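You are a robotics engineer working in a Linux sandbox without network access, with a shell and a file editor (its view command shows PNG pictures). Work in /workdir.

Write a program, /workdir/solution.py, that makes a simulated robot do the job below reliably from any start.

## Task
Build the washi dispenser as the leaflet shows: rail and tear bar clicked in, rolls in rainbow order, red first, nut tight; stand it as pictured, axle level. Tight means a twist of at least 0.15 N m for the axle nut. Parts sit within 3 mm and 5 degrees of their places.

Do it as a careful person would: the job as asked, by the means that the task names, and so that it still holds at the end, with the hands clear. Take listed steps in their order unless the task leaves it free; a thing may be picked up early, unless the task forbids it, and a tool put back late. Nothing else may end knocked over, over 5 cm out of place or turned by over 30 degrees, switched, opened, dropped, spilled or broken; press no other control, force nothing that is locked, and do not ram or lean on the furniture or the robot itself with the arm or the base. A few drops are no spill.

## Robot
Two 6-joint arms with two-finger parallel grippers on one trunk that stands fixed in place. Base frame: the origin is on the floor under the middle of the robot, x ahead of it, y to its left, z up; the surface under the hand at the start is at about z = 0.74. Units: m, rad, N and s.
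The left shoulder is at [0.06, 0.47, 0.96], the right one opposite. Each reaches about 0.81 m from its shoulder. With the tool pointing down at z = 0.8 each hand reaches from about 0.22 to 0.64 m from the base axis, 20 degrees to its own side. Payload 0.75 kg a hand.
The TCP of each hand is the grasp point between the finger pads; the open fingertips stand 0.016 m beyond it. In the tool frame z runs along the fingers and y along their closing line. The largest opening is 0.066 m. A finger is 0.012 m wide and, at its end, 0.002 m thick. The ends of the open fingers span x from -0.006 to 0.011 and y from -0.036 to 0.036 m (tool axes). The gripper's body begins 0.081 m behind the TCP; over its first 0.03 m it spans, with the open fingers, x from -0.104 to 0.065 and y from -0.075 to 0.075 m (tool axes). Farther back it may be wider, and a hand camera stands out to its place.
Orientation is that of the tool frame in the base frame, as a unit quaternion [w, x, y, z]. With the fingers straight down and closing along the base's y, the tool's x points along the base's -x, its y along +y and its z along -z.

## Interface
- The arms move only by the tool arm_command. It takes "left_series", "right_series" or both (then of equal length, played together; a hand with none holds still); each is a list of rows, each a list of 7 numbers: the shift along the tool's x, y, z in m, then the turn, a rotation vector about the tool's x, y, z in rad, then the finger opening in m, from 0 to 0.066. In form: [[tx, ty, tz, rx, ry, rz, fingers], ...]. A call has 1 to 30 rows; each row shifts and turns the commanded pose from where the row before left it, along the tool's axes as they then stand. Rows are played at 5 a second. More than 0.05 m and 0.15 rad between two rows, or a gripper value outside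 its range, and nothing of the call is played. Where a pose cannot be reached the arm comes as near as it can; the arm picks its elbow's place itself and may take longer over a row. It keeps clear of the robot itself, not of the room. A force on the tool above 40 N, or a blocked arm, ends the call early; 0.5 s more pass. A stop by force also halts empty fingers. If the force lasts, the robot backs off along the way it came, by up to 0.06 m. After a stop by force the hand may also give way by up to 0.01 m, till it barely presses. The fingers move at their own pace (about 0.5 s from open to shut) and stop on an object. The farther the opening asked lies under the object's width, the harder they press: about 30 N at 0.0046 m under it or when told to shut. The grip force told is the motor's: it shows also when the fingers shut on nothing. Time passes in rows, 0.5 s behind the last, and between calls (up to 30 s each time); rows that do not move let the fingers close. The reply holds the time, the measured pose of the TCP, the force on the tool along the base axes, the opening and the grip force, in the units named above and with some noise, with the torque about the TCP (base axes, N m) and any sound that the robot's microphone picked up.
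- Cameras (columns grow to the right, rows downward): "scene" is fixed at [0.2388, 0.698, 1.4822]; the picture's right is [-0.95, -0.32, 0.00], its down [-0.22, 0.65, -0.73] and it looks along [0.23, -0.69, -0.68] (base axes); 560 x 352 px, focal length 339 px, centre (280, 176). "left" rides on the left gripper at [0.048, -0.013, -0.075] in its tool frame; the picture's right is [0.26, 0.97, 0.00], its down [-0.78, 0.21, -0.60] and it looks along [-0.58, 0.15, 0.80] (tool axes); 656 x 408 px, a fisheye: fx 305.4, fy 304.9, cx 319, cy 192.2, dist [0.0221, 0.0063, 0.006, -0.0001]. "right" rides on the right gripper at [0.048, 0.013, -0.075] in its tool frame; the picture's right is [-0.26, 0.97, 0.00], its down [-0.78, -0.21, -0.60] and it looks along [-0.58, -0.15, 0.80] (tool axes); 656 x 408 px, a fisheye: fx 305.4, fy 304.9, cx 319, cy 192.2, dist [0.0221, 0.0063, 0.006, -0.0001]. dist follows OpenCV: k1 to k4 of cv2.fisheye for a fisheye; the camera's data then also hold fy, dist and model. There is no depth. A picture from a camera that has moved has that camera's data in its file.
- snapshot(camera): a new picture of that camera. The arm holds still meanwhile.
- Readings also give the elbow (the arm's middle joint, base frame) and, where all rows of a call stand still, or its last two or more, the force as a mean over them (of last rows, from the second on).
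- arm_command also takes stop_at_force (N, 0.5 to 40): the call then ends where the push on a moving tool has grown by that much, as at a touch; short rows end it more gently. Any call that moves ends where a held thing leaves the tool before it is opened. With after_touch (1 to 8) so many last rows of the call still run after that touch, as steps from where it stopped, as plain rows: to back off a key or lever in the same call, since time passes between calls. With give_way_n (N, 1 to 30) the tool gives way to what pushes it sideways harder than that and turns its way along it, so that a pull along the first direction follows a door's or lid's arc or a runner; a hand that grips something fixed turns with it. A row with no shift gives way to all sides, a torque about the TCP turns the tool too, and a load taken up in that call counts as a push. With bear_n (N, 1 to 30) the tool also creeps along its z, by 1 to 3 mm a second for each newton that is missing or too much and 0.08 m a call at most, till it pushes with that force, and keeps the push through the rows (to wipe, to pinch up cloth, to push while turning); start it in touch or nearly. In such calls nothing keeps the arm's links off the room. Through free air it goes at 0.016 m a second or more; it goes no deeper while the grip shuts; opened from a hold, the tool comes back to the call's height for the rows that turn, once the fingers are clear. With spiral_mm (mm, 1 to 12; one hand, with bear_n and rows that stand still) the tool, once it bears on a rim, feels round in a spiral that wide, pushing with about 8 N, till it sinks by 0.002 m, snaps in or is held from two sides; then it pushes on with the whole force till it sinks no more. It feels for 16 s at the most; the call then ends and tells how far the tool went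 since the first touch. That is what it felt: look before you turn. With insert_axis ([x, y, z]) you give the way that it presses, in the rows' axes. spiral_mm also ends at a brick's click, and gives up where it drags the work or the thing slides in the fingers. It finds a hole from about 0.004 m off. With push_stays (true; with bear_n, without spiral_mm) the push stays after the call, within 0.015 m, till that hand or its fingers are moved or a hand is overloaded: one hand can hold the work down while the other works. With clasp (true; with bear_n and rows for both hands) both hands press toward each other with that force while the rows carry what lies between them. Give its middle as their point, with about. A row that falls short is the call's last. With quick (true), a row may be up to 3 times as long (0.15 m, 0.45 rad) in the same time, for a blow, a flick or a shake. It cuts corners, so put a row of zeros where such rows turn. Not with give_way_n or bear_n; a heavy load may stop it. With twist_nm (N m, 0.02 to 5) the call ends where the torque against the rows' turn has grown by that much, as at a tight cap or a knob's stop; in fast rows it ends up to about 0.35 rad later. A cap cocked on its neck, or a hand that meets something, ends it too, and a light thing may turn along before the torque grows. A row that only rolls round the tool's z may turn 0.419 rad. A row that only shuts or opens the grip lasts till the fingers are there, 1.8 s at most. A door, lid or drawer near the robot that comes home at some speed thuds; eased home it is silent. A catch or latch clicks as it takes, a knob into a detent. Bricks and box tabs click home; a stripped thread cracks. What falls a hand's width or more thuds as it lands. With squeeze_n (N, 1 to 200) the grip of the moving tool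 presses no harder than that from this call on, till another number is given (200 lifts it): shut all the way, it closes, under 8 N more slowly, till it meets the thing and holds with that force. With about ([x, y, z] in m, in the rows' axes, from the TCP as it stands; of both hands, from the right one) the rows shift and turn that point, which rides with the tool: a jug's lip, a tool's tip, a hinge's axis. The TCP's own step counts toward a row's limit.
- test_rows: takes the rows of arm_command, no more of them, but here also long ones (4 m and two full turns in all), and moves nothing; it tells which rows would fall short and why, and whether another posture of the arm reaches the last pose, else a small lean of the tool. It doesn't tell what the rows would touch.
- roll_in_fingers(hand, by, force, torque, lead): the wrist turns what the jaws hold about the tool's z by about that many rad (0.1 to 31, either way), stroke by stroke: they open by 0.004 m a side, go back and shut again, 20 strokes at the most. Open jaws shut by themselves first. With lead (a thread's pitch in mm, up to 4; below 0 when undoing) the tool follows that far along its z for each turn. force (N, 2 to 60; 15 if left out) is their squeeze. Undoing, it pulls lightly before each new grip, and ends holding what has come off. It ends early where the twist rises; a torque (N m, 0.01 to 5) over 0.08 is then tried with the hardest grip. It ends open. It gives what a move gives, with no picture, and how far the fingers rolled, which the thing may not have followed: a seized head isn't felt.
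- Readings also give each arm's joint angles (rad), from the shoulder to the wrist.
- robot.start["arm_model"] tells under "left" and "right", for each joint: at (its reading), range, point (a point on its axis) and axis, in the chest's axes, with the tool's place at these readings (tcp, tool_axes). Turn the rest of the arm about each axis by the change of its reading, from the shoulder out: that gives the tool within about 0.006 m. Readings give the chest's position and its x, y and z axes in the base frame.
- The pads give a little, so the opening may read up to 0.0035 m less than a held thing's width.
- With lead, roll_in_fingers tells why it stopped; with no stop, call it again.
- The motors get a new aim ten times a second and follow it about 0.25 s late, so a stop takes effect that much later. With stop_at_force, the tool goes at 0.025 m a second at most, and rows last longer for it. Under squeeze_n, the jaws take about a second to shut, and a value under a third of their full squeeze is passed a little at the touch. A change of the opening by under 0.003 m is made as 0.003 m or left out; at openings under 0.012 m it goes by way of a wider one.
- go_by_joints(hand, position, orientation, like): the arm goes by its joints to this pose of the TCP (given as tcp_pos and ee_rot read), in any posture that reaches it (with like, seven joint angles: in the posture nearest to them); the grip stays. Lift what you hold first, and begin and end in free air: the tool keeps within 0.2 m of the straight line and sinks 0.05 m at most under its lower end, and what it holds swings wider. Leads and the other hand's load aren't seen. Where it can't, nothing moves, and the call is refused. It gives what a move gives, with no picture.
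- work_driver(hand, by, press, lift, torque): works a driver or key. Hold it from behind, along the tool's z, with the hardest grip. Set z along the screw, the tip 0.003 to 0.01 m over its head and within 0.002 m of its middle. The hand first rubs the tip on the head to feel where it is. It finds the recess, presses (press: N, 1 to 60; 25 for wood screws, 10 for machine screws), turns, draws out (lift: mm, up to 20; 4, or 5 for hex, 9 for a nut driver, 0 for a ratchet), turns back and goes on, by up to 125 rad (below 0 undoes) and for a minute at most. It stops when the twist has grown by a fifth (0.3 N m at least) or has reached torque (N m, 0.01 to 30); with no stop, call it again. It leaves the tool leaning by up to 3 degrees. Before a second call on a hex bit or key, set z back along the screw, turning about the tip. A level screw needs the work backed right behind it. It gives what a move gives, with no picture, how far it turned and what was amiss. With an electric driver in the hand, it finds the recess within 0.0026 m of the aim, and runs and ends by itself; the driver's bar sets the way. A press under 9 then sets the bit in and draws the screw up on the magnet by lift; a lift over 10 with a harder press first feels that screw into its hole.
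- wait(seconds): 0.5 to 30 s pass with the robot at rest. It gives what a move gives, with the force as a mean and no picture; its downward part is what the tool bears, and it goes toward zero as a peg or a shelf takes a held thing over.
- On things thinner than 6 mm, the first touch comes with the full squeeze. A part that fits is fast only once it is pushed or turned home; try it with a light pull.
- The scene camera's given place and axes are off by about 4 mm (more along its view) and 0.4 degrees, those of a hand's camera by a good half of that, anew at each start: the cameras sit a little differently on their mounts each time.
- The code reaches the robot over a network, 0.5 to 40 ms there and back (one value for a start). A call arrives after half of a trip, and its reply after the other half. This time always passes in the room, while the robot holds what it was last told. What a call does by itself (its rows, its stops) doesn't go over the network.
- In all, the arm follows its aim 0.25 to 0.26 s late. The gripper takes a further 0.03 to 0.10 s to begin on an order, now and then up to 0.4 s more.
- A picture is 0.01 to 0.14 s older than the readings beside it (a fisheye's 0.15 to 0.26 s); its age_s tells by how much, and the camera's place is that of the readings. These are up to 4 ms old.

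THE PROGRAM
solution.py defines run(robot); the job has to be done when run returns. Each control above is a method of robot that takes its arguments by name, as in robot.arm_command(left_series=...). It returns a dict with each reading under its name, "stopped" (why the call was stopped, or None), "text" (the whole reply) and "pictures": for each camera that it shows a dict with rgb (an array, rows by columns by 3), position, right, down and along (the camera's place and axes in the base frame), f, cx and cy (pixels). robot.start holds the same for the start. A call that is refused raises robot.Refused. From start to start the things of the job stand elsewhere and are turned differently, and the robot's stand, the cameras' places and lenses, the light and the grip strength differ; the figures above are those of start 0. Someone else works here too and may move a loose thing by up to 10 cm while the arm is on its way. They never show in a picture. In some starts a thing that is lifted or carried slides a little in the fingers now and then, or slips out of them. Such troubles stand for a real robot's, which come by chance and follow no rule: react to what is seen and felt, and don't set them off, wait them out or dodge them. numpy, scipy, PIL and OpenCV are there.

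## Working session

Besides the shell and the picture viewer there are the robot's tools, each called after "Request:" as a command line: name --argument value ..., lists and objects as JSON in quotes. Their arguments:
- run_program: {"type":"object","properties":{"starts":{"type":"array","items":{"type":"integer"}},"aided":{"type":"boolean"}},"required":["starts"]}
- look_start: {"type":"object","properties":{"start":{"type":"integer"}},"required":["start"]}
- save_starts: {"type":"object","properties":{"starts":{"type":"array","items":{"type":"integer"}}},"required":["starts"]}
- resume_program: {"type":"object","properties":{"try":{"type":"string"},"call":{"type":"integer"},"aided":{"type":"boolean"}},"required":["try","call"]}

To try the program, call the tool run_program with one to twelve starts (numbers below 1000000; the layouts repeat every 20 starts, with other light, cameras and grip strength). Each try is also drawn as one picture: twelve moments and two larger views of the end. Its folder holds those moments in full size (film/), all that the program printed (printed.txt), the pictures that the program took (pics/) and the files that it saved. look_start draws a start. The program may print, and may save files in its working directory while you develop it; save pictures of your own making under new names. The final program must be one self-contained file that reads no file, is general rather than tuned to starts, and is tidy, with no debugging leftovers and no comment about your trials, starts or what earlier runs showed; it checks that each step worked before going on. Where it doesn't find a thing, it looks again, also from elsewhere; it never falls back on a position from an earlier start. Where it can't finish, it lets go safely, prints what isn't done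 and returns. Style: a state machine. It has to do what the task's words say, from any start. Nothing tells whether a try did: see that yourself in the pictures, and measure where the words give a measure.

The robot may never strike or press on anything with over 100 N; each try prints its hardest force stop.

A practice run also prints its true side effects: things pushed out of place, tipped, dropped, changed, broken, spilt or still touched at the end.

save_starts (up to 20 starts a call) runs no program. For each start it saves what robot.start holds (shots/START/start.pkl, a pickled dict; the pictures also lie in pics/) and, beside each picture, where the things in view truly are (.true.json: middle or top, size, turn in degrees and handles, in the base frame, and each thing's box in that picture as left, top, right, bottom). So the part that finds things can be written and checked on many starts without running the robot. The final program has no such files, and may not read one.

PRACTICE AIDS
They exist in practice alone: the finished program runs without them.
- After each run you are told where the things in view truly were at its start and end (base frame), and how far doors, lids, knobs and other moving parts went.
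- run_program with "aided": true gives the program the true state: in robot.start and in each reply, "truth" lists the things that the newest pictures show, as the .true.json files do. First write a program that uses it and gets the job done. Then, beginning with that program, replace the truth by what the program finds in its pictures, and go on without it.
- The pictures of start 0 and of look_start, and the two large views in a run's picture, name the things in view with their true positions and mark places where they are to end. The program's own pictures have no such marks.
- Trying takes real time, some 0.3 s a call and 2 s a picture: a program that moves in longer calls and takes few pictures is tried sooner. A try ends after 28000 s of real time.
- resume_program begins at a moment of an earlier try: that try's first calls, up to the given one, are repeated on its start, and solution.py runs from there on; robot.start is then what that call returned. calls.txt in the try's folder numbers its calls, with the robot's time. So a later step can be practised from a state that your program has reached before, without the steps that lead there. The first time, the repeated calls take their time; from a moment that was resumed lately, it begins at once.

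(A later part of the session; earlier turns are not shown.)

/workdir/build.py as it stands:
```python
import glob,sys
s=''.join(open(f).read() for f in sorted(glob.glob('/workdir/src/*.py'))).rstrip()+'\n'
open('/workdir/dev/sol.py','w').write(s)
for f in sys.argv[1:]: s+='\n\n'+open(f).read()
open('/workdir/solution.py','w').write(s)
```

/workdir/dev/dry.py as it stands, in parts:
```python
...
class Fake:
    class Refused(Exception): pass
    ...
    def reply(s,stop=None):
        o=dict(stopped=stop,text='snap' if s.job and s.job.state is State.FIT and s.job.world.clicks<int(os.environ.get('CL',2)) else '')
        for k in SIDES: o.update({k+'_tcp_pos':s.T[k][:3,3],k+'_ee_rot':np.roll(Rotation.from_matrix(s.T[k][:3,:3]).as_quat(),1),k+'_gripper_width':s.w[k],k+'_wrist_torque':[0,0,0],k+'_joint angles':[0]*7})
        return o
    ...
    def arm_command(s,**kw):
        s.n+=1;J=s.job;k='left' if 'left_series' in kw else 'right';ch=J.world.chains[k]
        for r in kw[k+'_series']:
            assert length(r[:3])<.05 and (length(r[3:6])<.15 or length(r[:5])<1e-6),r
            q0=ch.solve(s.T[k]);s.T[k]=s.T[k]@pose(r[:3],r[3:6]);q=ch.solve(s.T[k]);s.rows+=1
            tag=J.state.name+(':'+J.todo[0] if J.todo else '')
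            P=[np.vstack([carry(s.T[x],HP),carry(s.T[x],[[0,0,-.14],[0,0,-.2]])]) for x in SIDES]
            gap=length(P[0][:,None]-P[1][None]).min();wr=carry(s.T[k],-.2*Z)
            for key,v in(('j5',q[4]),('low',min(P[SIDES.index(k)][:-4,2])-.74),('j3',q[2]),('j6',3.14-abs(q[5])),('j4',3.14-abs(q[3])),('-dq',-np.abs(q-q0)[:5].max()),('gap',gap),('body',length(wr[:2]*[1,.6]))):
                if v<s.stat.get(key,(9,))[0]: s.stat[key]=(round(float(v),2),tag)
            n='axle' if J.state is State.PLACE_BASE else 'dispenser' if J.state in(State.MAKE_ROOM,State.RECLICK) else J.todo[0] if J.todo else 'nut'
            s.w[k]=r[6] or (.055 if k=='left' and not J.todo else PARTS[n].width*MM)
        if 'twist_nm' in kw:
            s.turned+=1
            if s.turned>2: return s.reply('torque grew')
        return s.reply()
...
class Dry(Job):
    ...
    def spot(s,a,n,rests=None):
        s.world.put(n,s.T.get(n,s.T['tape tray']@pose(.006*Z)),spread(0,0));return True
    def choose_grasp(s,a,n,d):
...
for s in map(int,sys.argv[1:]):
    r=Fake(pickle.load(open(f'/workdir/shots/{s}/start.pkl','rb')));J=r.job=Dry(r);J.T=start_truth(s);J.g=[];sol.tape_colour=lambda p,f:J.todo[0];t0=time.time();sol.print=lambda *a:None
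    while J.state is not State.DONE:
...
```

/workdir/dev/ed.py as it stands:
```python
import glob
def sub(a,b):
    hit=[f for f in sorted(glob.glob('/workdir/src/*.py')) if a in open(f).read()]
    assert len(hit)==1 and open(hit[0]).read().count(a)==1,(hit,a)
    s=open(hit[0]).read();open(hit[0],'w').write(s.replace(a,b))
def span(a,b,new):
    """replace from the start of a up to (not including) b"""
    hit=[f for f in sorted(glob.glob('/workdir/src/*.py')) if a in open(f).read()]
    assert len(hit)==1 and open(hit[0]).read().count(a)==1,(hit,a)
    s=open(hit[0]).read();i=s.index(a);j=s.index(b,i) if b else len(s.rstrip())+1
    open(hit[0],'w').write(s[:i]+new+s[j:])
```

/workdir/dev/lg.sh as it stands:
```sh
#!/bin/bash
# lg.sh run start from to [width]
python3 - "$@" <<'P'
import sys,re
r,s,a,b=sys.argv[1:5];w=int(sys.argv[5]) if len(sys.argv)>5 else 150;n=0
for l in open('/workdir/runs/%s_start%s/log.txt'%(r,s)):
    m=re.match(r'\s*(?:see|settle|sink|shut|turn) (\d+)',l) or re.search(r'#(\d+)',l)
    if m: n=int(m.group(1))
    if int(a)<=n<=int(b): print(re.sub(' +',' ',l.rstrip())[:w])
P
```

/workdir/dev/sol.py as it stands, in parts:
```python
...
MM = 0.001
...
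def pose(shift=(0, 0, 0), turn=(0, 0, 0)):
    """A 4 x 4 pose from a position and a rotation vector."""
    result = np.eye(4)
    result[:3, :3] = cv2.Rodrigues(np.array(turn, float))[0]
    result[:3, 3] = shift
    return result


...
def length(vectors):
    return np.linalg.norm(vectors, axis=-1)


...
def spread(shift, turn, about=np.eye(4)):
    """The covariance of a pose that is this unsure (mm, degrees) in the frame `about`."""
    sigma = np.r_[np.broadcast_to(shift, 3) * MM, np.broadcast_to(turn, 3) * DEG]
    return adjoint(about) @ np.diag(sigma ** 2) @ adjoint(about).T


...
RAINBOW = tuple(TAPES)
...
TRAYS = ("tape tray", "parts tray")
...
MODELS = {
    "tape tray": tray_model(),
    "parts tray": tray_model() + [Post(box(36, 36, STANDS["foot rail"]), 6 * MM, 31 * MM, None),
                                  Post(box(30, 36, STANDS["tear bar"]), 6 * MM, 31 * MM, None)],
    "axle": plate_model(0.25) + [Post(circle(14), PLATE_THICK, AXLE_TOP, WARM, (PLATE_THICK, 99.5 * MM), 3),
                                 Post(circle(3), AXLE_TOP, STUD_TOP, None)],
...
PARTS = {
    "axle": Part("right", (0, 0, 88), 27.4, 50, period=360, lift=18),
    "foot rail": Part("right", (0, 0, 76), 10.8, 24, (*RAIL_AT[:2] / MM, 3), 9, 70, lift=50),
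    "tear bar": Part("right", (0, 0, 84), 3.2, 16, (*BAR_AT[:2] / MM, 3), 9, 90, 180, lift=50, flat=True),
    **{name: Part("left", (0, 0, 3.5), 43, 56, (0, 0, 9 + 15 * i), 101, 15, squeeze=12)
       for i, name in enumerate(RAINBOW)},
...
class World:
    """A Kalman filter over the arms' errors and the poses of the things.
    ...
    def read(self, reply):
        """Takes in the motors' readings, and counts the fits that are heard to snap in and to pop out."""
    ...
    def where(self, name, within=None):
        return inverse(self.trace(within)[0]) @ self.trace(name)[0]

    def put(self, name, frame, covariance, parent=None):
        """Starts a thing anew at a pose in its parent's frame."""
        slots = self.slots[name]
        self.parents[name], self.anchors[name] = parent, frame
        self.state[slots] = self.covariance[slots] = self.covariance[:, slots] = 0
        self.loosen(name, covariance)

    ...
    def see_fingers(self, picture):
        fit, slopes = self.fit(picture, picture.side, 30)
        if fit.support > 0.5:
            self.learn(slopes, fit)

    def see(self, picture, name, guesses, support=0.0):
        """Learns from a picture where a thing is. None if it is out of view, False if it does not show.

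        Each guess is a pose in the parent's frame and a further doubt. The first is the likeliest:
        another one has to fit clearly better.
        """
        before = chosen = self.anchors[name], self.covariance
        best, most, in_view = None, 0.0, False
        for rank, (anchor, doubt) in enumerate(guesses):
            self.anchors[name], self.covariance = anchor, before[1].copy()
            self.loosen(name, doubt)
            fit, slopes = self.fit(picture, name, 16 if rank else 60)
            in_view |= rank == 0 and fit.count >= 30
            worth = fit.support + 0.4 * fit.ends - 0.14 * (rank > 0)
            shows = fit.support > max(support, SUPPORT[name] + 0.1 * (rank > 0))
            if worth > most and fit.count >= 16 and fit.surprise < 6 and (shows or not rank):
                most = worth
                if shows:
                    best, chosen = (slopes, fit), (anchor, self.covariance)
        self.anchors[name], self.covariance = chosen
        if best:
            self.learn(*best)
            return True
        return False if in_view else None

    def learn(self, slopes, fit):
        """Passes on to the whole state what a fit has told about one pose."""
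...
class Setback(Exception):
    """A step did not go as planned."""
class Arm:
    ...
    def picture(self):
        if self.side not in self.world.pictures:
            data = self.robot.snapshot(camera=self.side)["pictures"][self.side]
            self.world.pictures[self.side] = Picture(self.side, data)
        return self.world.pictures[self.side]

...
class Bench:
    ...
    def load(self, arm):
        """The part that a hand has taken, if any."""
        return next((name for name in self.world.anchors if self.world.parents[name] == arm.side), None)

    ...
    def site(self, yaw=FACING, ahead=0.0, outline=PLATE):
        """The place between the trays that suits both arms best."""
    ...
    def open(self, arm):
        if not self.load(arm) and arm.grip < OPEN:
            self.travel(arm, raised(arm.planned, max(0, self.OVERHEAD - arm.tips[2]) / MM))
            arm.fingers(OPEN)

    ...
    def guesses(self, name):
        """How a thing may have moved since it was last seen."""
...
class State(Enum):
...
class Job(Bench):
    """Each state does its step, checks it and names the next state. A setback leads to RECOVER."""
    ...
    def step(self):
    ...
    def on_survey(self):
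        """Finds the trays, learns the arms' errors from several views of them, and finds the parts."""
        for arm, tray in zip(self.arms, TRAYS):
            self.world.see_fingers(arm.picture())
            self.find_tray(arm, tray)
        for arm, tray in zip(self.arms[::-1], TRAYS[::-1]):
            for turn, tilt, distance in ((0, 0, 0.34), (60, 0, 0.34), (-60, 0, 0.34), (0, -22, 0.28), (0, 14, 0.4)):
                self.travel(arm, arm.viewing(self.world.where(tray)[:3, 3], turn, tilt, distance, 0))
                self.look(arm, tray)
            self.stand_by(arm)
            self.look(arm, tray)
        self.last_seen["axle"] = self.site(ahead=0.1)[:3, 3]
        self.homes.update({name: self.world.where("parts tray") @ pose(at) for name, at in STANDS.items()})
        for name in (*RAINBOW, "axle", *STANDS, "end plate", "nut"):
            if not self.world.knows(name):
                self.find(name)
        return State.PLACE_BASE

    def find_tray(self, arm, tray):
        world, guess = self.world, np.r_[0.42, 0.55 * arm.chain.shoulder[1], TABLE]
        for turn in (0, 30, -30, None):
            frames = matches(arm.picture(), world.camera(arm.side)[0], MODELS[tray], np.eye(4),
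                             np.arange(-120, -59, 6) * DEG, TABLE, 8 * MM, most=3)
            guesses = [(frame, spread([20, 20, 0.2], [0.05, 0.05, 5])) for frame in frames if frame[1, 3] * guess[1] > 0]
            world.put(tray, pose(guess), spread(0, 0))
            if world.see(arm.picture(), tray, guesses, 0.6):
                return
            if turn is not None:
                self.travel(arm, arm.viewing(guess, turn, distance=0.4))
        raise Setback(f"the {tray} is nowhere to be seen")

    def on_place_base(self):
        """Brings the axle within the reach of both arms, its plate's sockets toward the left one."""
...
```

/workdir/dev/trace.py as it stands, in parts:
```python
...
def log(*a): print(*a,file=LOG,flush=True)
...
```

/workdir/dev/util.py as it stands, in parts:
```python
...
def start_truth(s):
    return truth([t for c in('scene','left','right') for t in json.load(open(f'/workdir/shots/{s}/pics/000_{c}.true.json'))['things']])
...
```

```bash
cd /workdir; python3 - <<'EOF'
import glob,re,collections,numpy as np
for d in sorted(glob.glob('runs/0[3-4]*')):
    try: L=open(d+'/log.txt').read().split('\n')
    except: continue
    if 'resumed' in L[0]: continue
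    st='';mv=collections.OrderedDict()
    for i,l in enumerate(L):
        if l.startswith('STATE'): st=' '.join(l.split('clock')[0].split()[2:]);shut=False
        if l.startswith('  shut'): shut=True
        m=re.match(r'\s+TRUTH moved #(\d+) (.*?) \[(.*?)\] \S+ -> \[(.*?)\]',l)
        if m and st.startswith(('SURVEY','FETCH','PLACE','CHECK')) and not shut:
            a=np.array(eval(m[3]))[:2];b=np.array(eval(m[4]));k=(st,m[2]);mv[k]=(mv.get(k,(a,))[0],b,m[1])
    for (st,n),(a,b,c) in mv.items():
        if np.linalg.norm(a-b)>.012: print(d[5:],st,'#'+c,n,a,b)
EOF
dev/lg.sh 046 53 705 764 130 | grep -v settle | head -40
```

```text
031_start16 FETCH ['nut'] #455 nut [ 0.435 -0.354] [ 0.406 -0.363]
035_start15 FETCH ['nut'] #457 nut [ 0.467 -0.227] [ 0.435 -0.298]
036_start7 FETCH ['foot rail'] #83 axle [ 0.297 -0.018] [ 0.281 -0.009]
045_start39 FETCH ['nut'] #445 nut [ 0.5   -0.337] [ 0.44  -0.272]
046_start52 FETCH ['nut'] #388 nut [ 0.473 -0.394] [ 0.413 -0.357]
 TRUTH moved #705 axle [0.341, -0.012, 0.8] -48.0 -> [0.341, -0.013] yaw -47.0 tilt 0 z [0.755, 0.877]
 TRUTH moved #706 axle [0.341, -0.013, 0.816] -47.0 -> [0.454, -0.018] yaw -90.0 tilt 0 z [0.753, 0.874]
 see 707 r dispenser True 185/0.62/0.4 g0 r [ 51.8 -4.3 100.5][-176.9 -0.5 31.2]
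 TRUTH moved #708 axle [0.454, -0.018, 0.814] -90.0 -> [0.455, -0.02] yaw -90.0 tilt 0 z [0.746, 0.868]
 TRUTH moved #709 axle [0.455, -0.02, 0.807] -90.0 -> [0.454, -0.019] yaw -90.0 tilt 0 z [0.74, 0.861]
 sink 711 r [ 0.1 0.5 -1.1] 3 [4.8, 2.6, 6.7]
 see 715 r dispenser True 153/0.80/1.0 g0 [458.6 -34.1 740. ][ -0. 0. -90.1] None
 see 716 l dispenser True 250/0.78/0.9 g0 [458.6 -34. 740. ][ -0. 0. -90.2] None
STATE #716 LAY_DOWN [] clock 1067 real 2052 cpu 38
 see 720 r dispenser True 157/0.61/2.3 g0 [457.9 -33.9 740. ][ -0. -0. -90.2] None
 see 721 l dispenser True 246/0.61/0.7 g0 [457.9 -33.8 740. ][ -0. -0. -90.3] None
 shut 728 r 22.7 32.5
 #729 TEXT ['stopped in row 8 (right hand): the held thing left the tool']
SETBACK #729 the right hand was stopped: stopped in row 8 (righ [] @ check < send < follow < move < on_lay_down
STATE #729 RECOVER [] clock 1089 real 2077 cpu 38
STATE #736 INSPECT [] clock 1100 real 2086 cpu 39
 see 738 r dispenser True 188/0.71/2.3 g0 [457.8 -33.7 740.1][ -0. -0. -90.] None
 see 739 l dispenser True 249/0.83/1.3 g0 [457.9 -33.6 740. ][ 0. -0. -89.9] None
SETBACK #740 the axle is not level [] @ on_inspect
STATE #740 RECOVER [] clock 1106 real 2092 cpu 39
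STATE #744 MAKE_ROOM [] clock 1110 real 2095 cpu 39
STATE #744 LAY_DOWN [] clock 1110 real 2095 cpu 39
 see 751 r dispenser True 158/0.64/3.0 g0 [457.6 -33.4 740. ][ -0. -0. -89.7] None
 see 752 l dispenser True 250/0.67/1.2 g0 [457.7 -33.4 740. ][ 0. -0. -89.7] None
 shut 755 r 22.7 33.1
 TRUTH moved #756 axle [0.454, -0.017, 0.801] -89.0 -> [0.408, -0.018] yaw -91.0 tilt 33 z [0.74, 0.872]
 TRUTH moved #757 axle [0.408, -0.018, 0.806] -91.0 -> [0.366, -0.017] yaw -91.0 tilt 89 z [0.74, 0.806]
 TRUTH moved #759 axle [0.366, -0.017, 0.773] -91.0 -> [0.366, -0.016] yaw -89.0 tilt 90 z [0.74, 0.798]
STATE #760 INSPECT [] clock 1144 real 2152 cpu 39
 see 762 r dispenser True 138/0.88/2.4 g0 [426.8 -32.4 771.5][ 69.5 -69. -69. ] None
 see 763 l dispenser True 261/0.62/1.6 g0 [426.8 -32.3 771.8][ 69.1 -69.2 -68.6] None
END #764 [] setbacks 3 clock 1150 real 2158
 final axle [0.366, -0.016] yaw -89.0 tilt 90 z [0.74, 0.798]
 final foot rail [0.37, 0.005] yaw -89.0 tilt 90 z [0.743, 0.76]
 final tear bar [0.37, 0.02] yaw -89.0 tilt 90 z [0.766, 0.782]
 final red [0.41, -0.032] yaw 90.0 tilt 90 z [0.74, 0.802]
 final orange [0.395, -0.032] yaw 91.0 tilt 90 z [0.748, 0.794]
 final yellow [0.38, -0.032] yaw -89.0 tilt 90 z [0.747, 0.795]
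 final green [0.365, -0.032] yaw 92.0 tilt 90 z [0.745, 0.797]
 final blue [0.35, -0.033] yaw -90.0 tilt 90 z [0.742, 0.8]
```

```bash
cd /workdir; python3 build.py; cd dev; cat > fuzz.py <<'EOF'
import sys,random,collections
args=sys.argv[1:];sys.argv=sys.argv[:1]
from dry import *
import dry
R=random.Random(0);P={}
class Fz(Fake):
    def arm_command(s,**kw):
        if R.random()<P['ref']: raise s.Refused('no')
        k='left' if 'left_series' in kw else 'right';J=s.job;s.n+=1
        for r in kw[k+'_series']:
            assert length(r[:3])<.05 and length(r[3:6])<.15 and 0<=r[6]<=.066,r
            s.T[k]=s.T[k]@pose(r[:3],r[3:6])
        n='axle' if J.state is State.PLACE_BASE else 'dispenser' if J.state in(State.MAKE_ROOM,State.RECLICK) else J.todo[0] if J.todo else 'nut'
        if r[6]: s.w[k]=r[6];s.sh[k]=False
        elif not s.sh[k]: s.w[k]=.055 if k=='left' and not J.todo else PARTS[n].width*MM;s.sh[k]=True
        if 'twist_nm' in kw and R.random()<.5: return s.reply('torque grew')
        if s.sh[k] and R.random()<P['drop']: s.w[k]=0;return s.reply('the held thing left the tool')
        if R.random()<P['stop']: return s.reply('force')
        return s.reply()
class FJ(Job):
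    def find_tray(s,a,t):
        if R.random()<P['tray']: return Job.find_tray(s,a,t)
        s.world.put(t,s.T[t],spread(0,0))
    def spot(s,a,n):
        G['n']=n;return Job.spot(s,a,n)
    def choose_grasp(s,a,n,d):
        key=(G['s'],n,tuple(s.world.where(n)[:3].round(1).ravel()))
        if key not in C: C[key]=Job.choose_grasp(s,a,n,d)
        d(C[key]);return C[key]
G={};C={}
def see(w,p,name,guesses,support=0):
    w.where(name)
    if not guesses or R.random()<P['see'] or name==P['blind'] and G['r'].n>P['from']: return R.choice([False,False,None])
    if name=='nut' and not G['J'].todo: w.anchors['nut']=pose(.110*Z)
    elif support in(.45,.7): w.anchors[name]=guesses[0][0]
    return True
def matches(p,c,model,rest,*a,**k):
    if 'most' in k: return []
    J=G['J'];n=G['n']
    return [J.T.get(n,J.T['tape tray']@pose([R.uniform(-.1,.1),R.uniform(-.1,.1),.006]) if n in RAINBOW else J.site()@rest)]
World.see=see;sol.matches=matches;sol.tape_colour=lambda p,f:G['n']
seen=collections.Counter();t0=time.time()
for i in range(int(args[0]),10**6):
    if time.time()-t0>float(args[1]): break
    R.seed(i);s=G['s']=R.choice([0,7]);P.update({k:R.choice([0,0,v,4*v]) for k,v in dict(ref=.004,drop=.02,stop=.008,see=.08,tray=.24).items()},blind=R.choice([None]*12+list(MODELS)));P['from']=R.randrange(330)
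    r=G['r']=Fz(pickle.load(open(f'/workdir/shots/{s}/start.pkl','rb')));r.sh=dict(left=False,right=False);J=G['J']=r.job=FJ(r);J.T=start_truth(s);out=[];sol.print=out.append;os.environ['CL']=R.choice('0222')
    J.todo=[n for n in J.todo if n not in RAINBOW[:5]];P['from']//=2
    try:
        k=0
        while J.state is not State.DONE: J.step();k+=1;assert k<400,'loop'
        seen['ok' if 'built' in out[0] else 'gave up']+=1
    except Exception as e:
        key=repr(e)[:60]+' @ '+' < '.join(f.name for f in traceback.extract_tb(e.__traceback__)[::-1][:9])
        if key not in seen: print(i,J.state.name,J.failed,key,flush=True)
        seen[key]+=1
print([(k[:30],v) for k,v in seen.items()])
EOF
export OMP_NUM_THREADS=1 OPENBLAS_NUM_THREADS=1; (python3 fuzz.py 0 400 > /tmp/a.txt 2>&1 & python3 fuzz.py 1000 400 > /tmp/b.txt 2>&1; wait); cat /tmp/a.txt /tmp/b.txt | cut -c1-260
```

```text
0 RECOVER State.SURVEY KeyError('parts tray') @ trace < where < site < stand_by < on_recover < step < <module>
[("KeyError('parts tray') @ trace", 20), ('ok', 9), ('gave up', 39)]
1000 RECOVER State.SURVEY KeyError('parts tray') @ trace < where < site < stand_by < on_recover < step < <module>
[("KeyError('parts tray') @ trace", 30), ('ok', 4), ('gave up', 41)]
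```

```bash
cd /workdir/dev; python3 - <<'EOF'
from ed import *
sub('''        for arm, tray in zip(self.arms, TRAYS):
            self.world.see_fingers(arm.picture())
            self.find_tray(arm, tray)
''','''        for arm in self.arms:
            self.world.see_fingers(arm.picture())
        missing = [tray for arm, tray in zip(self.arms, TRAYS) if not self.find_tray(arm, tray)]
        if missing:
            raise Setback(f"the {missing[0]} is nowhere to be seen")
''')
sub('''    def find_tray(self, arm, tray):
''','''    def find_tray(self, arm, tray):
        """Looks for the tray on a hand's side of the bench, from one place after the other."""
''')
sub('''guesses, 0.6):
                return
''','''guesses, 0.6):
                return True
''')
sub('''        raise Setback(f"the {tray} is nowhere to be seen")

    def on_place_base''','''        return False

    def on_place_base''')
s=open('dry.py').read().replace("s.world.put(t,s.T[t],spread(0,0))","s.world.put(t,s.T[t],spread(0,0));return True");open('dry.py','w').write(s)
s=open('fuzz.py').read().replace("s.world.put(t,s.T[t],spread(0,0))","s.world.put(t,s.T[t],spread(0,0));return True")
s=s.replace("R.random()<P[","G['r'].n>=P['from'] and R.random()<P[").replace("P['from']//=2","P['from']=R.choice([0,R.randrange(200),R.randrange(120,200)])")
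open('fuzz.py','w').write(s)
EOF
cd ..; python3 build.py; cd dev; export OMP_NUM_THREADS=1 OPENBLAS_NUM_THREADS=1; (python3 fuzz.py 2000 520 > /tmp/a.txt 2>&1 & python3 fuzz.py 3000 520 > /tmp/b.txt 2>&1; wait); cat /tmp/a.txt /tmp/b.txt | cut -c1-260
```

```text
[('gave up', 50), ('ok', 15)]
[('ok', 33), ('gave up', 44)]
```

```bash
cd /workdir
python3 build.py; python3 - <<'EOF'
import ast,collections,re
src=open('solution.py').read();t=ast.parse(src)
loads=collections.Counter();defs=[]
for n in ast.walk(t):
    if isinstance(n,ast.Name):
        (loads.update([n.id]) if isinstance(n.ctx,ast.Load) else defs.append((n.id,n.lineno)))
    elif isinstance(n,ast.Attribute):
        (loads.update([n.attr]) if isinstance(n.ctx,ast.Load) else defs.append((n.attr,n.lineno)))
    elif isinstance(n,(ast.FunctionDef,ast.ClassDef)): defs.append((n.name,n.lineno))
    elif isinstance(n,ast.alias): defs.append((n.asname or n.name,n.lineno))
print('unused',[(a,b) for a,b in defs if not loads[a] and not a.startswith(('on_','_'))])
for f in ast.walk(t):
    if isinstance(f,ast.FunctionDef):
        used={n.id for n in ast.walk(f) if isinstance(n,ast.Name) and isinstance(n.ctx,ast.Load)}
        un=[a.arg for a in f.args.args if a.arg not in used]+[n.id for n in ast.walk(f) if isinstance(n,ast.Name) and isinstance(n.ctx,ast.Store) and n.id not in used and n.id!='_']
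        if un: print(f.name,un)
print(max(map(len,src.split('\n'))),len(src.split('\n')),re.findall(r'.*(?:open\(|truth|pickle|trial|debug).*',src))
EOF
```

```text
unused []
edges ['self']
edges ['self', 'eye']
seat ['self']
126 1703 ['    def guess(self, reach, trials=300):', '        chance, every = np.random.default_rng(0), np.arange(trials)', '        change, covariance = np.zeros((trials, 6)), np.tile(self.prior, (trials, 1, 1))', '            i = chance.choice(self.count, trials, p=worth[:, 0].astype(float) / worth[:, 0].sum(dtype=float))', '            odds = worth[i] * (miss ** 2 < 9 * variance[:, None]) * chance.uniform(0.3, 1, (trials, 3))', '        self.open(arm)', '    def open(self, arm):', '                self.open(arm)', '            self.open(arm)', '        self.open(arm)', '        self.open(self.right)']
```

```bash
cd /workdir; ls; ls src dev; wc -l solution.py; grep -n "\.open(\|def open\|trials" -r src | head -50
```

```text
build.py
dev
old
pics
runs
shots
solution.py
src
start0
view
dev:
a.py
an1.py
an10.py
an2.py
an3.py
an4.py
an5.py
an6.py
an7.py
an8.py
an9.py
base0.py
ckraw.py
d1.py
d10.py
d11.py
d12.py
d13.py
d2.py
d3.py
d4.py
d5.py
d6.py
d7.py
d8.py
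d9.py
dry.py
e1.py
e2.py
e3.py
e4.py
e5.py
ed.py
fuzz.py
harness.py
k2.py
kin.py
kq.py
lg.sh
mj.py
mont.py
offs.npy
opt.py
poses1.pkl
poses13.pkl
poses7.pkl
rp.py
sol.py
st1.py
st2.py
sum.py
t1.py
tab.py
tab2.py
tq.py
tq2.py
trace.py
util.py
vis0.py

src:
00_head.py
10_models.py
20_vision.py
25_search.py
30_arm.py
40_bench.py
50_job.py
1702 solution.py
src/50_job.py:110:        self.open(arm)
src/50_job.py:305:        self.open(self.right)
src/30_arm.py:40:    def opening(self):
src/40_bench.py:72:        self.open(arm)
src/40_bench.py:75:    def open(self, arm):
src/40_bench.py:155:                self.open(arm)
src/40_bench.py:219:            self.open(arm)
src/20_vision.py:120:    def guess(self, reach, trials=300):
src/20_vision.py:127:        chance, every = np.random.default_rng(0), np.arange(trials)
src/20_vision.py:128:        change, covariance = np.zeros((trials, 6)), np.tile(self.prior, (trials, 1, 1))
src/20_vision.py:130:            i = chance.choice(self.count, trials, p=worth[:, 0].astype(float) / worth[:, 0].sum(dtype=float))
src/20_vision.py:134:            odds = worth[i] * (miss ** 2 < 9 * variance[:, None]) * chance.uniform(0.3, 1, (trials, 3))
```

```bash
cd /workdir; sed -n 60,85p src/40_bench.py; grep -n "def free\|\.free\b\|spread" -r src | head
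```

```text
        """Takes a hand and its load to a pose, over all that stands on the bench."""
        name = self.load(arm)
        hang = max(0, arm.tips[2] - self.world.where(name)[2, 3]) if name else 0
        arm.travel(goal, self.OVERHEAD + hang)

    def stand_by(self, arm):
        """Takes a hand out of the other's way, to where its camera sees the dispenser."""
        goal = arm.viewing(carry(self.site(), (-0.02, 0, 0.06)), tilt=25, distance=0.38, rise=0)
        if arm.plan[4] < 0:
            arm.fingers(OPEN)
            arm.move(raised(arm.planned, (self.OVERHEAD - arm.tips[2]) / MM + 50), step=10)
            arm.swing(goal)
        self.open(arm)
        self.travel(arm, goal)

    def open(self, arm):
        if not self.load(arm) and arm.grip < OPEN:
            self.travel(arm, raised(arm.planned, max(0, self.OVERHEAD - arm.tips[2]) / MM))
            arm.fingers(OPEN)

    # seeing

    def guesses(self, name):
        """How a thing may have moved since it was last seen."""
        anchor, parent = self.world.anchors[name], self.world.parents[name]
        if parent in SIDES:
src/50_job.py:82:            guesses = [(frame, spread([20, 20, 0.2], [0.05, 0.05, 5])) for frame in frames if frame[1, 3] * guess[1] > 0]
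src/50_job.py:83:            world.put(tray, pose(guess), spread(0, 0))
src/50_job.py:158:        world.put(name, seat, spread([0.6, 0.6, 1], [1, 3 if loose or name == "end plate" else 1, 0.5]), "axle")
src/50_job.py:224:            self.world.put("nut", pose(max(height, NUT_HOME) * Z), spread([0.2, 0.2, 0.7], 0.5), "axle")
src/50_job.py:235:        world.put("dispenser", world.where("axle"), spread([4, 4, 0.5], [0.3, 0.3, 4]))
src/50_job.py:248:        world.put("end plate", DROOPING, spread([0.4, 0.4, 0.7], [0.5, 3, 0.3]), "axle")
src/00_head.py:105:def spread(shift, turn, about=np.eye(4)):
src/40_bench.py:87:            slid = spread([2, 0.5, 3], [2, 7, 2], grip)
src/40_bench.py:88:            return [(anchor, spread(0.3, 0.7, grip))] + [(pose(way * MM * down) @ anchor, slid) for way in (0, 5, 10, 16, -6)]
src/40_bench.py:90:            return [(anchor, spread(0.1, 0.2)), (anchor, spread([0.4, 0.4, 2], [1, 3, 0.3]))]
```

```bash
cd /workdir; sed -n 1,420p solution.py
```

```text
"""Builds the washi tape dispenser with two soft arms and their hand cameras.

Models of the parts are fitted to the edges in each picture. One Kalman filter
turns these fits into the places of the parts, the offsets of the joints and
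the seats of the cameras. A state machine goes through the leaflet's steps and
checks each of them before it goes on.
"""
from contextlib import suppress
from dataclasses import dataclass
from enum import Enum
from functools import cache

import cv2
import numpy as np
from scipy.spatial import ConvexHull
from scipy.spatial.transform import Rotation

MM = 0.001
DEG = np.pi / 180
X, Y, Z = np.eye(3)
TABLE = 0.74
MAT = TABLE + 6 * MM
BENCH = ((0.15, 0.72), (-0.56, 0.56))
OPEN = 0.066
TIPS = np.array([4.2, -0.7, 16]) * MM       # the middle between the finger tips, in the tool's frame
SIDES = ("left", "right")


# --------------------------------------------------------------------- poses

def pose(shift=(0, 0, 0), turn=(0, 0, 0)):
    """A 4 x 4 pose from a position and a rotation vector."""
    result = np.eye(4)
    result[:3, :3] = cv2.Rodrigues(np.array(turn, float))[0]
    result[:3, 3] = shift
    return result


def turned(turn, about=(0, 0, 0)):
    """A rotation about a point."""
    return pose(about, turn) @ pose(-np.asarray(about, float))


def raised(frame, height):
    return pose(height * MM * Z) @ frame


def grip_pose(tips, yaw, tilt=0.0):
    """The tool with its finger tips at a point; they point down, and by `tilt` toward `yaw`."""
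    return pose(tips, yaw * Z) @ pose(turn=(np.pi - tilt) * Y) @ pose(-TIPS)


def inverse(frame):
    result = np.eye(4)
    result[:3, :3] = frame[:3, :3].T
    result[:3, 3] = -frame[:3, :3].T @ frame[:3, 3]
    return result


def carry(frame, points):
    return np.asarray(points) @ frame[:3, :3].T + frame[:3, 3]


def turn_of(frame):
    return Rotation.from_matrix(frame[:3, :3]).as_rotvec()


def yaw_of(frame):
    return np.arctan2(frame[1, 0], frame[0, 0])


def upright(frame):
    """The base's axes at a frame's origin, as that frame sees them."""
    return pose(turn=-turn_of(frame))


def lean_of(frame):
    return np.arccos(np.clip(frame[2, 2], -1, 1))


def wrap(angle):
    return (angle + np.pi) % (2 * np.pi) - np.pi


def length(vectors):
    return np.linalg.norm(vectors, axis=-1)


def unit(vectors):
    return vectors / (length(vectors)[..., None] + 1e-12)


def heading(angle):
    return np.array([np.cos(angle), np.sin(angle), 0.0])


def adjoint(frame):
    """Takes a small motion (shift, turn) from a frame's axes to its parent's."""
    result = np.zeros((6, 6))
    result[:3, :3] = result[3:, 3:] = frame[:3, :3]
    result[:3, 3:] = np.cross(frame[:3, 3], frame[:3, :3].T).T
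    return result


def spread(shift, turn, about=np.eye(4)):
    """The covariance of a pose that is this unsure (mm, degrees) in the frame `about`."""
    sigma = np.r_[np.broadcast_to(shift, 3) * MM, np.broadcast_to(turn, 3) * DEG]
    return adjoint(about) @ np.diag(sigma ** 2) @ adjoint(about).T


# ---------------------------------------------------------------- kinematics

class Chain:
    """The six joints of an arm, which turn about z, y, y, z, y, z."""

    AXES = (Z, Y, Y, Z, Y, Z)
    UPPER_ARM, FOREARM, HAND = np.array([0.0595, 0, 0.3]), 0.3, 0.2
    LINKS = (0 * Z, UPPER_ARM, FOREARM * Z, 0 * Z, 0 * Z, HAND * Z)
    LOW = np.array([-3.05, -1.81, 0.62, -1.3, -1.83, -3.05])
    HIGH = np.array([3.05, 1.22, 3.10, 1.3, 2.19, 3.05])

    def __init__(self, shoulder):
        self.shoulder = np.array(shoulder)

    def forward(self, joints, foot=np.zeros(6)):
        """The tool's pose, and the motion that each joint gives it; `foot` shifts and turns the shoulder."""
        frame, screws = pose(self.shoulder + foot[:3], foot[3:]), []
        for angle, axis, link in zip(joints, self.AXES, self.LINKS):
            along = frame[:3, :3] @ axis
            screws.append(np.r_[np.cross(frame[:3, 3], along), along])
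            frame = frame @ pose(turn=angle * axis) @ pose(link)
        return frame, np.array(screws).T

    def solve(self, tool, least_bend=0.0):
        """The joints for a pose, elbow up; the tool stays short of one that is too far."""
        wrist = tool[:3, 3] - self.HAND * tool[:3, 2] - self.shoulder
        upper = length(self.UPPER_ARM)
        crank = np.arctan2(self.UPPER_ARM[0], self.UPPER_ARM[2])
        cosine = (wrist @ wrist - upper ** 2 - self.FOREARM ** 2) / (2 * upper * self.FOREARM)
        bend = np.arccos(np.clip(cosine, -1, np.cos(least_bend)))
        swing = np.arctan2(wrist[1], wrist[0])
        lift = (np.arctan2(length(wrist[:2]), wrist[2]) - crank
                - np.arctan2(self.FOREARM * np.sin(bend), upper + self.FOREARM * np.cos(bend)))
        rest = inverse(pose(turn=swing * Z) @ pose(turn=(lift + bend + crank) * Y)) @ tool
        way = np.copysign(1, rest[0, 2])
        return np.array([swing, lift, bend + crank, np.arctan2(way * rest[1, 2], way * rest[0, 2]),
                         way * lean_of(rest), np.arctan2(way * rest[2, 1], -way * rest[2, 0])])

    def margin(self, joints):
        """How far the joints are from their ends and from a straight wrist."""
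        return min(np.min(joints - self.LOW), np.min(self.HIGH - joints), joints[4] - 0.2)


# -------------------------------------------------------------------- models

# How the colour changes from just outside an edge to just inside it.
WHITE = (0.0, 0.0, 1.0)
HOLE = (-0.33, -0.33, -0.33)
TRAY_INSIDE = (-1.0, 0.0, 0.3)
BLACK = (-0.5, -0.5, 0.0)
WARM = (0.0, 0.0, 0.0)              # wood or brass, before anything less warm

TAPES = {"red": (0.9, -0.55, -0.35), "orange": (0.8, -0.1, -0.7), "yellow": (0.5, 0.4, -0.9),
         "green": (-0.7, 1.0, -0.3), "blue": (-0.8, 0.0, 0.8), "purple": (0.2, -1.0, 0.8)}
RAINBOW = tuple(TAPES)
HUES = np.array([5, 26, 50, 105, 212, 290]) * DEG

# The dispenser's frame: z along the axle, from the outer face of its plate.
PLATE = np.array([(-62, -31), (30, -31), (30, 11), (14, 25), (-30, 25), (-62, 17)]) * MM
PLATE_THICK = 9 * MM
RAIL_AT = np.array([-37.95, -19.45, 0]) * MM
BAR_AT = np.array([-51.95, 3, 0]) * MM
SOCKET_FLOOR, AXLE_TOP, STUD_TOP = 2 * MM, 101 * MM, 121 * MM
ROD_LENGTH, ROLL_WIDTH, NUT_HEIGHT = 108 * MM, 15 * MM, 11 * MM
NUT_HOME, PITCH = AXLE_TOP + PLATE_THICK, 1 * MM
LAID = turned(np.pi / 2 * X, PLATE[0, 1] * Y)       # tipped over the plate's straight edge
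DROOPING = pose(AXLE_TOP * Z) @ turned(-4 * DEG * Y, -14 * MM * X)      # the end plate, while it is loose
TRAYS = ("tape tray", "parts tray")
TRAY_SIZE = np.array([260, 280]) * MM
STANDS = {"foot rail": np.array([-50, 70, 6]) * MM, "tear bar": np.array([50, 70, 6]) * MM}


def circle(radius, centre=(0, 0, 0), corners=48):
    angles = np.arange(corners) * 2 * np.pi / corners
    return radius * MM * np.c_[np.cos(angles), np.sin(angles)] + np.asarray(centre)[:2]


def box(width, depth, centre=(0, 0, 0)):
    signs = np.array([(-1, -1), (1, -1), (1, 1), (-1, 1)])
    return signs * [width * MM / 2, depth * MM / 2] + np.asarray(centre)[:2]


def edge_rows(points, along, outward, colour):
    """Edge samples, a row each: point, direction, way out of the thing, colour step."""
    return np.hstack([np.broadcast_to(part, np.shape(points)) for part in (points, along, outward, colour)])


class Mark:
    """A convex outline drawn on a face that looks along z."""

    planes = None

    def __init__(self, outline, height, colour, step=2.5):
        self.top, self.colour, self.step = height, colour, step * MM
        self.corners = np.c_[outline, np.zeros(len(outline))]
        sides = np.roll(self.corners, -1, axis=0) - self.corners
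        self.along = unit(sides)
        self.outward = np.cross(self.along, Z)
        if len(outline) > 8:
            count = int(np.clip(length(sides).sum() / self.step, 12, len(outline)))
            samples = [(i * len(outline) // count, 0.5) for i in range(count)]
        else:
            samples = []
            for i, size in enumerate(length(sides)):
                inset = min(3 * MM / size, 0.35)
                shares = np.linspace(inset, 1 - inset, max(2, int(size / self.step)))
                samples += [(i, share) for share in shares]
        self.side, share = map(np.array, zip(*samples))
        self.points = self.corners[self.side] + share[:, None] * sides[self.side]

    def ring(self, height):
        return edge_rows(self.points + height * Z, self.along[self.side], self.outward[self.side], self.colour)

    def edges(self, eye):
        rows = self.ring(self.top)
        return rows[unit(eye - rows[:, :3])[:, 2] > 0.2]


class Slab(Mark):
    """A prism that hides what is behind it and shows the outline of its top."""

    def __init__(self, outline, bottom, top, colour, step=2.5):
        super().__init__(outline, top, colour, step)
        self.bottom = bottom
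        walls = np.c_[self.outward, -np.sum(self.outward * self.corners, axis=1) - 1.5 * MM]
        self.planes = np.vstack([walls[::max(1, len(walls) // 12)], [0, 0, 1, -top], [0, 0, -1, bottom]])


class Post(Slab):
    """A prism that shows its silhouette; `ends` are the heights at which that closes."""

    def __init__(self, outline, bottom, top, colour, ends=(None, None), step=1.5):
        super().__init__(outline, bottom, top, colour, step)
        self.ends = ends

    def edges(self, eye):
        rows = [np.zeros((0, 12))]
        if self.colour is None:
            return rows[0]
        facing = np.sum((eye - self.corners) * self.outward, axis=1) > 0
        heights = np.arange(self.bottom + 3 * MM, self.top - 2 * MM, 3 * MM)
        for i in np.flatnonzero(facing != np.roll(facing, 1)):
            rows.append(edge_rows(self.corners[i] + heights[:, None] * Z, Z,
                                  self.outward[i] + self.outward[i - 1], self.colour))
        for height, end_seen in zip(self.ends, (eye[2] < self.bottom, eye[2] > self.top)):
            if height is not None:
                rows.append(self.ring(height)[facing[self.side] != end_seen])
        return np.vstack(rows)


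class Lid(Mark):
    """The outline of a top, but only where no side face lies behind it in the picture."""

    def edges(self, eye):
        rows = super().edges(eye)
        return rows[np.sum(unit(eye - rows[:, :3]) * rows[:, 6:9], axis=1) < 0.03]


class Hull:
    """A convex lump that only hides things."""

    def __init__(self, points, margin=1.5):
        self.planes = ConvexHull(points).equations - [0, 0, 0, margin * MM]

    def edges(self, eye):
        return np.zeros((0, 12))


class Finger(Hull):
    """A finger on the tool's +y or -y side, with the edges that its own camera sees."""

    def __init__(self, sign, opening):
        self.sign = sign
        tip = [(-0.72, 0, 16), (9.2, 0, 16), (9.18, 1.92, 16), (-0.72, 1.92, 16)]
        root = [(-21.37, 5.83, -40), (20.5, 5.83, -40), (20.31, 26.38, -40), (-21, 26, -40)]
        self.corners = self.place(tip + root, sign, opening)
        super().__init__(self.corners)
        self.planes[self.planes[:, 1] * sign < -0.9, 3] += 1.5 * MM

    @staticmethod
    def place(points, sign, opening):
        return (np.array(points) * MM + opening / 2 * Y) * [1, sign, 1] + TIPS[1] * Y

    def edges(self, eye):
        lines = [(0, 4, np.linspace(0.08, 0.92, 14), -X - self.sign * Y), (0, 1, np.linspace(0.25, 0.75, 5), Z)]
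        if eye[1] * self.sign > 0:
            lines.append((2, 6, np.linspace(0.05, 0.7, 14), X + self.sign * Y))
        rows = []
        for first, last, shares, outward in lines:
            line = self.corners[last] - self.corners[first]
            rows.append(edge_rows(self.corners[first] + shares[:, None] * line, unit(line), outward, BLACK))
        return np.vstack(rows)


def gripper_model(opening):
    knuckle = [(x, y, z) for y in (6, 30) for x, z in ((-22, -38), (21, -38), (31, -50), (-32, -80), (29, -80))]
    return ([Finger(sign, opening) for sign in (-1, 1)]
            + [Hull(Finger.place(knuckle, sign, opening)) for sign in (-1, 1)])


def plate_model(play, bottom=0.0):
    top = bottom + PLATE_THICK
    return [Slab(PLATE, bottom, top, WHITE, step=3), Mark(circle(6 + play, RAIL_AT), top, HOLE, step=2),
            Mark(box(4 + 2 * play, 16 + 2 * play, BAR_AT), top, HOLE, step=2)]


def nut_model(bottom=0.0):
    ends = bottom, bottom + NUT_HEIGHT
    return [Post(circle(11.7), *ends, WARM, ends, 2), Mark(circle(3), ends[1], HOLE, step=1)]


def roll_model(colour):
    return [Post(circle(22), 0, ROLL_WIDTH, None), Lid(circle(22), ROLL_WIDTH, colour),
            Mark(circle(16.5), ROLL_WIDTH, 0.1 - np.array(colour))]


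def dispenser_model():
    heights = PLATE_THICK + ROLL_WIDTH * np.arange(7)
    return [Post(PLATE, 0, PLATE_THICK, None), *plate_model(0.5, AXLE_TOP), *nut_model(NUT_HOME),
            Post(circle(6, RAIL_AT), PLATE_THICK, AXLE_TOP, None), Post(box(4, 16, BAR_AT), PLATE_THICK, AXLE_TOP, WARM),
            *(Post(circle(22), *ends, colour) for *ends, colour in zip(heights, heights[1:], TAPES.values()))]


def tray_model():
    width, depth = TRAY_SIZE / MM
    walls = [outline for sign in (-1, 1) for outline in (box(5, depth, sign * (width - 5) / 2 * MM * X),
                                                         box(width, 5, sign * (depth - 5) / 2 * MM * Y))]
    return ([Mark(box(width - 10, depth - 10), 11 * MM, TRAY_INSIDE, step=7)]
            + [Post(outline, 0, 11 * MM, None) for outline in walls])


MODELS = {
    "tape tray": tray_model(),
    "parts tray": tray_model() + [Post(box(36, 36, STANDS["foot rail"]), 6 * MM, 31 * MM, None),
                                  Post(box(30, 36, STANDS["tear bar"]), 6 * MM, 31 * MM, None)],
    "axle": plate_model(0.25) + [Post(circle(14), PLATE_THICK, AXLE_TOP, WARM, (PLATE_THICK, 99.5 * MM), 3),
                                 Post(circle(3), AXLE_TOP, STUD_TOP, None)],
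    "foot rail": [Post(circle(6), 0, ROD_LENGTH, WARM, (0.5 * MM, ROD_LENGTH - 0.5 * MM))],
    "tear bar": [Post(box(4, 16), 0, ROD_LENGTH, WARM, (0, ROD_LENGTH))],
    "end plate": plate_model(0.5) + [Mark(circle(3.5), PLATE_THICK, HOLE, step=1.5)],
    "nut": nut_model(),
    **{name: roll_model(colour) for name, colour in TAPES.items()},
    "dispenser": dispenser_model(),
}

# The share of its outline that a thing must show. Wood and brass lose much of theirs before wood.
SUPPORT = {**dict.fromkeys(MODELS, 0.45), **dict.fromkeys(RAINBOW, 0.55), "foot rail": 0.35, "nut": 0.4}


@dataclass(frozen=True)
class Part:
    """How a part is handled; lengths in mm, angles in degrees."""

    side: str               # the hand that takes it
    grip: tuple             # where the finger tips go, in the part's frame
    width: float            # what the fingers read when they hold it
    opening: float
    seat: tuple = (0, 0, 0)  # where it is let go, in the dispenser's frame
    mouth: float = 0        # the height at which it starts to go on or in
    facing: float = 0       # the way the hand faces then
    period: float = 0       # the turn after which it looks the same; 0 for a round one
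    squeeze: float = 200
    lift: float = 35        # how far it is lifted off its place
    flat: bool = False      # the fingers need its two flat sides


# Other ways than upright in which a thing may lie, and the turn after which it then looks the same.
RESTS = {"dispenser": [(LAID, 360)]}

PARTS = {
    "axle": Part("right", (0, 0, 88), 27.4, 50, period=360, lift=18),
    "foot rail": Part("right", (0, 0, 76), 10.8, 24, (*RAIL_AT[:2] / MM, 3), 9, 70, lift=50),
    "tear bar": Part("right", (0, 0, 84), 3.2, 16, (*BAR_AT[:2] / MM, 3), 9, 90, 180, lift=50, flat=True),
    **{name: Part("left", (0, 0, 3.5), 43, 56, (0, 0, 9 + 15 * i), 101, 15, squeeze=12)
       for i, name in enumerate(RAINBOW)},
    "end plate": Part("right", (-18, -3, -8), 55, 66, (0, 0, 101), 121, 180, 360, flat=True),
    "nut": Part("right", (0, 0, 2), 22.7, 34, (0, 0, 116), 121, 140),
    "dispenser": Part("right", (-16, -3, 96), 55, 66, facing=180, period=360, lift=18, flat=True),
}


# -------------------------------------------------------------------- vision

class Picture:
    """A picture of a hand's fisheye camera."""

    def __init__(self, side, data):
        self.side = side
        self.image = cv2.GaussianBlur(np.asarray(data["rgb"], np.float32), (0, 0), 0.7)
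        self.focal = np.array([data["f"], data["fy"]])
        self.centre = np.array([data["cx"], data["cy"]])
        self.lens = np.r_[np.asarray(data["dist"])[::-1], 1.0]
        self.size = np.array(self.image.shape[1::-1])

    def project(self, points):
        """The pixels of points that are given in the camera's frame."""
        radius = length(points[..., :2]) + 1e-12
        angle = np.arctan2(radius, points[..., 2])
        scale = angle * np.polyval(self.lens, angle ** 2) / radius
        return points[..., :2] * scale[..., None] * self.focal + self.centre

    def shows(self, pixels):
        return (np.all((pixels > 4) & (pixels < self.size - 5), axis=-1)
                & (length((pixels - self.centre) / self.focal) < 1.02))

    def colours(self, pixels):
        return cv2.remap(self.image, pixels.astype(np.float32), None, cv2.INTER_LINEAR,
                         borderMode=cv2.BORDER_REPLICATE)

    def steps(self, pixels, normals, colours, reach):
```

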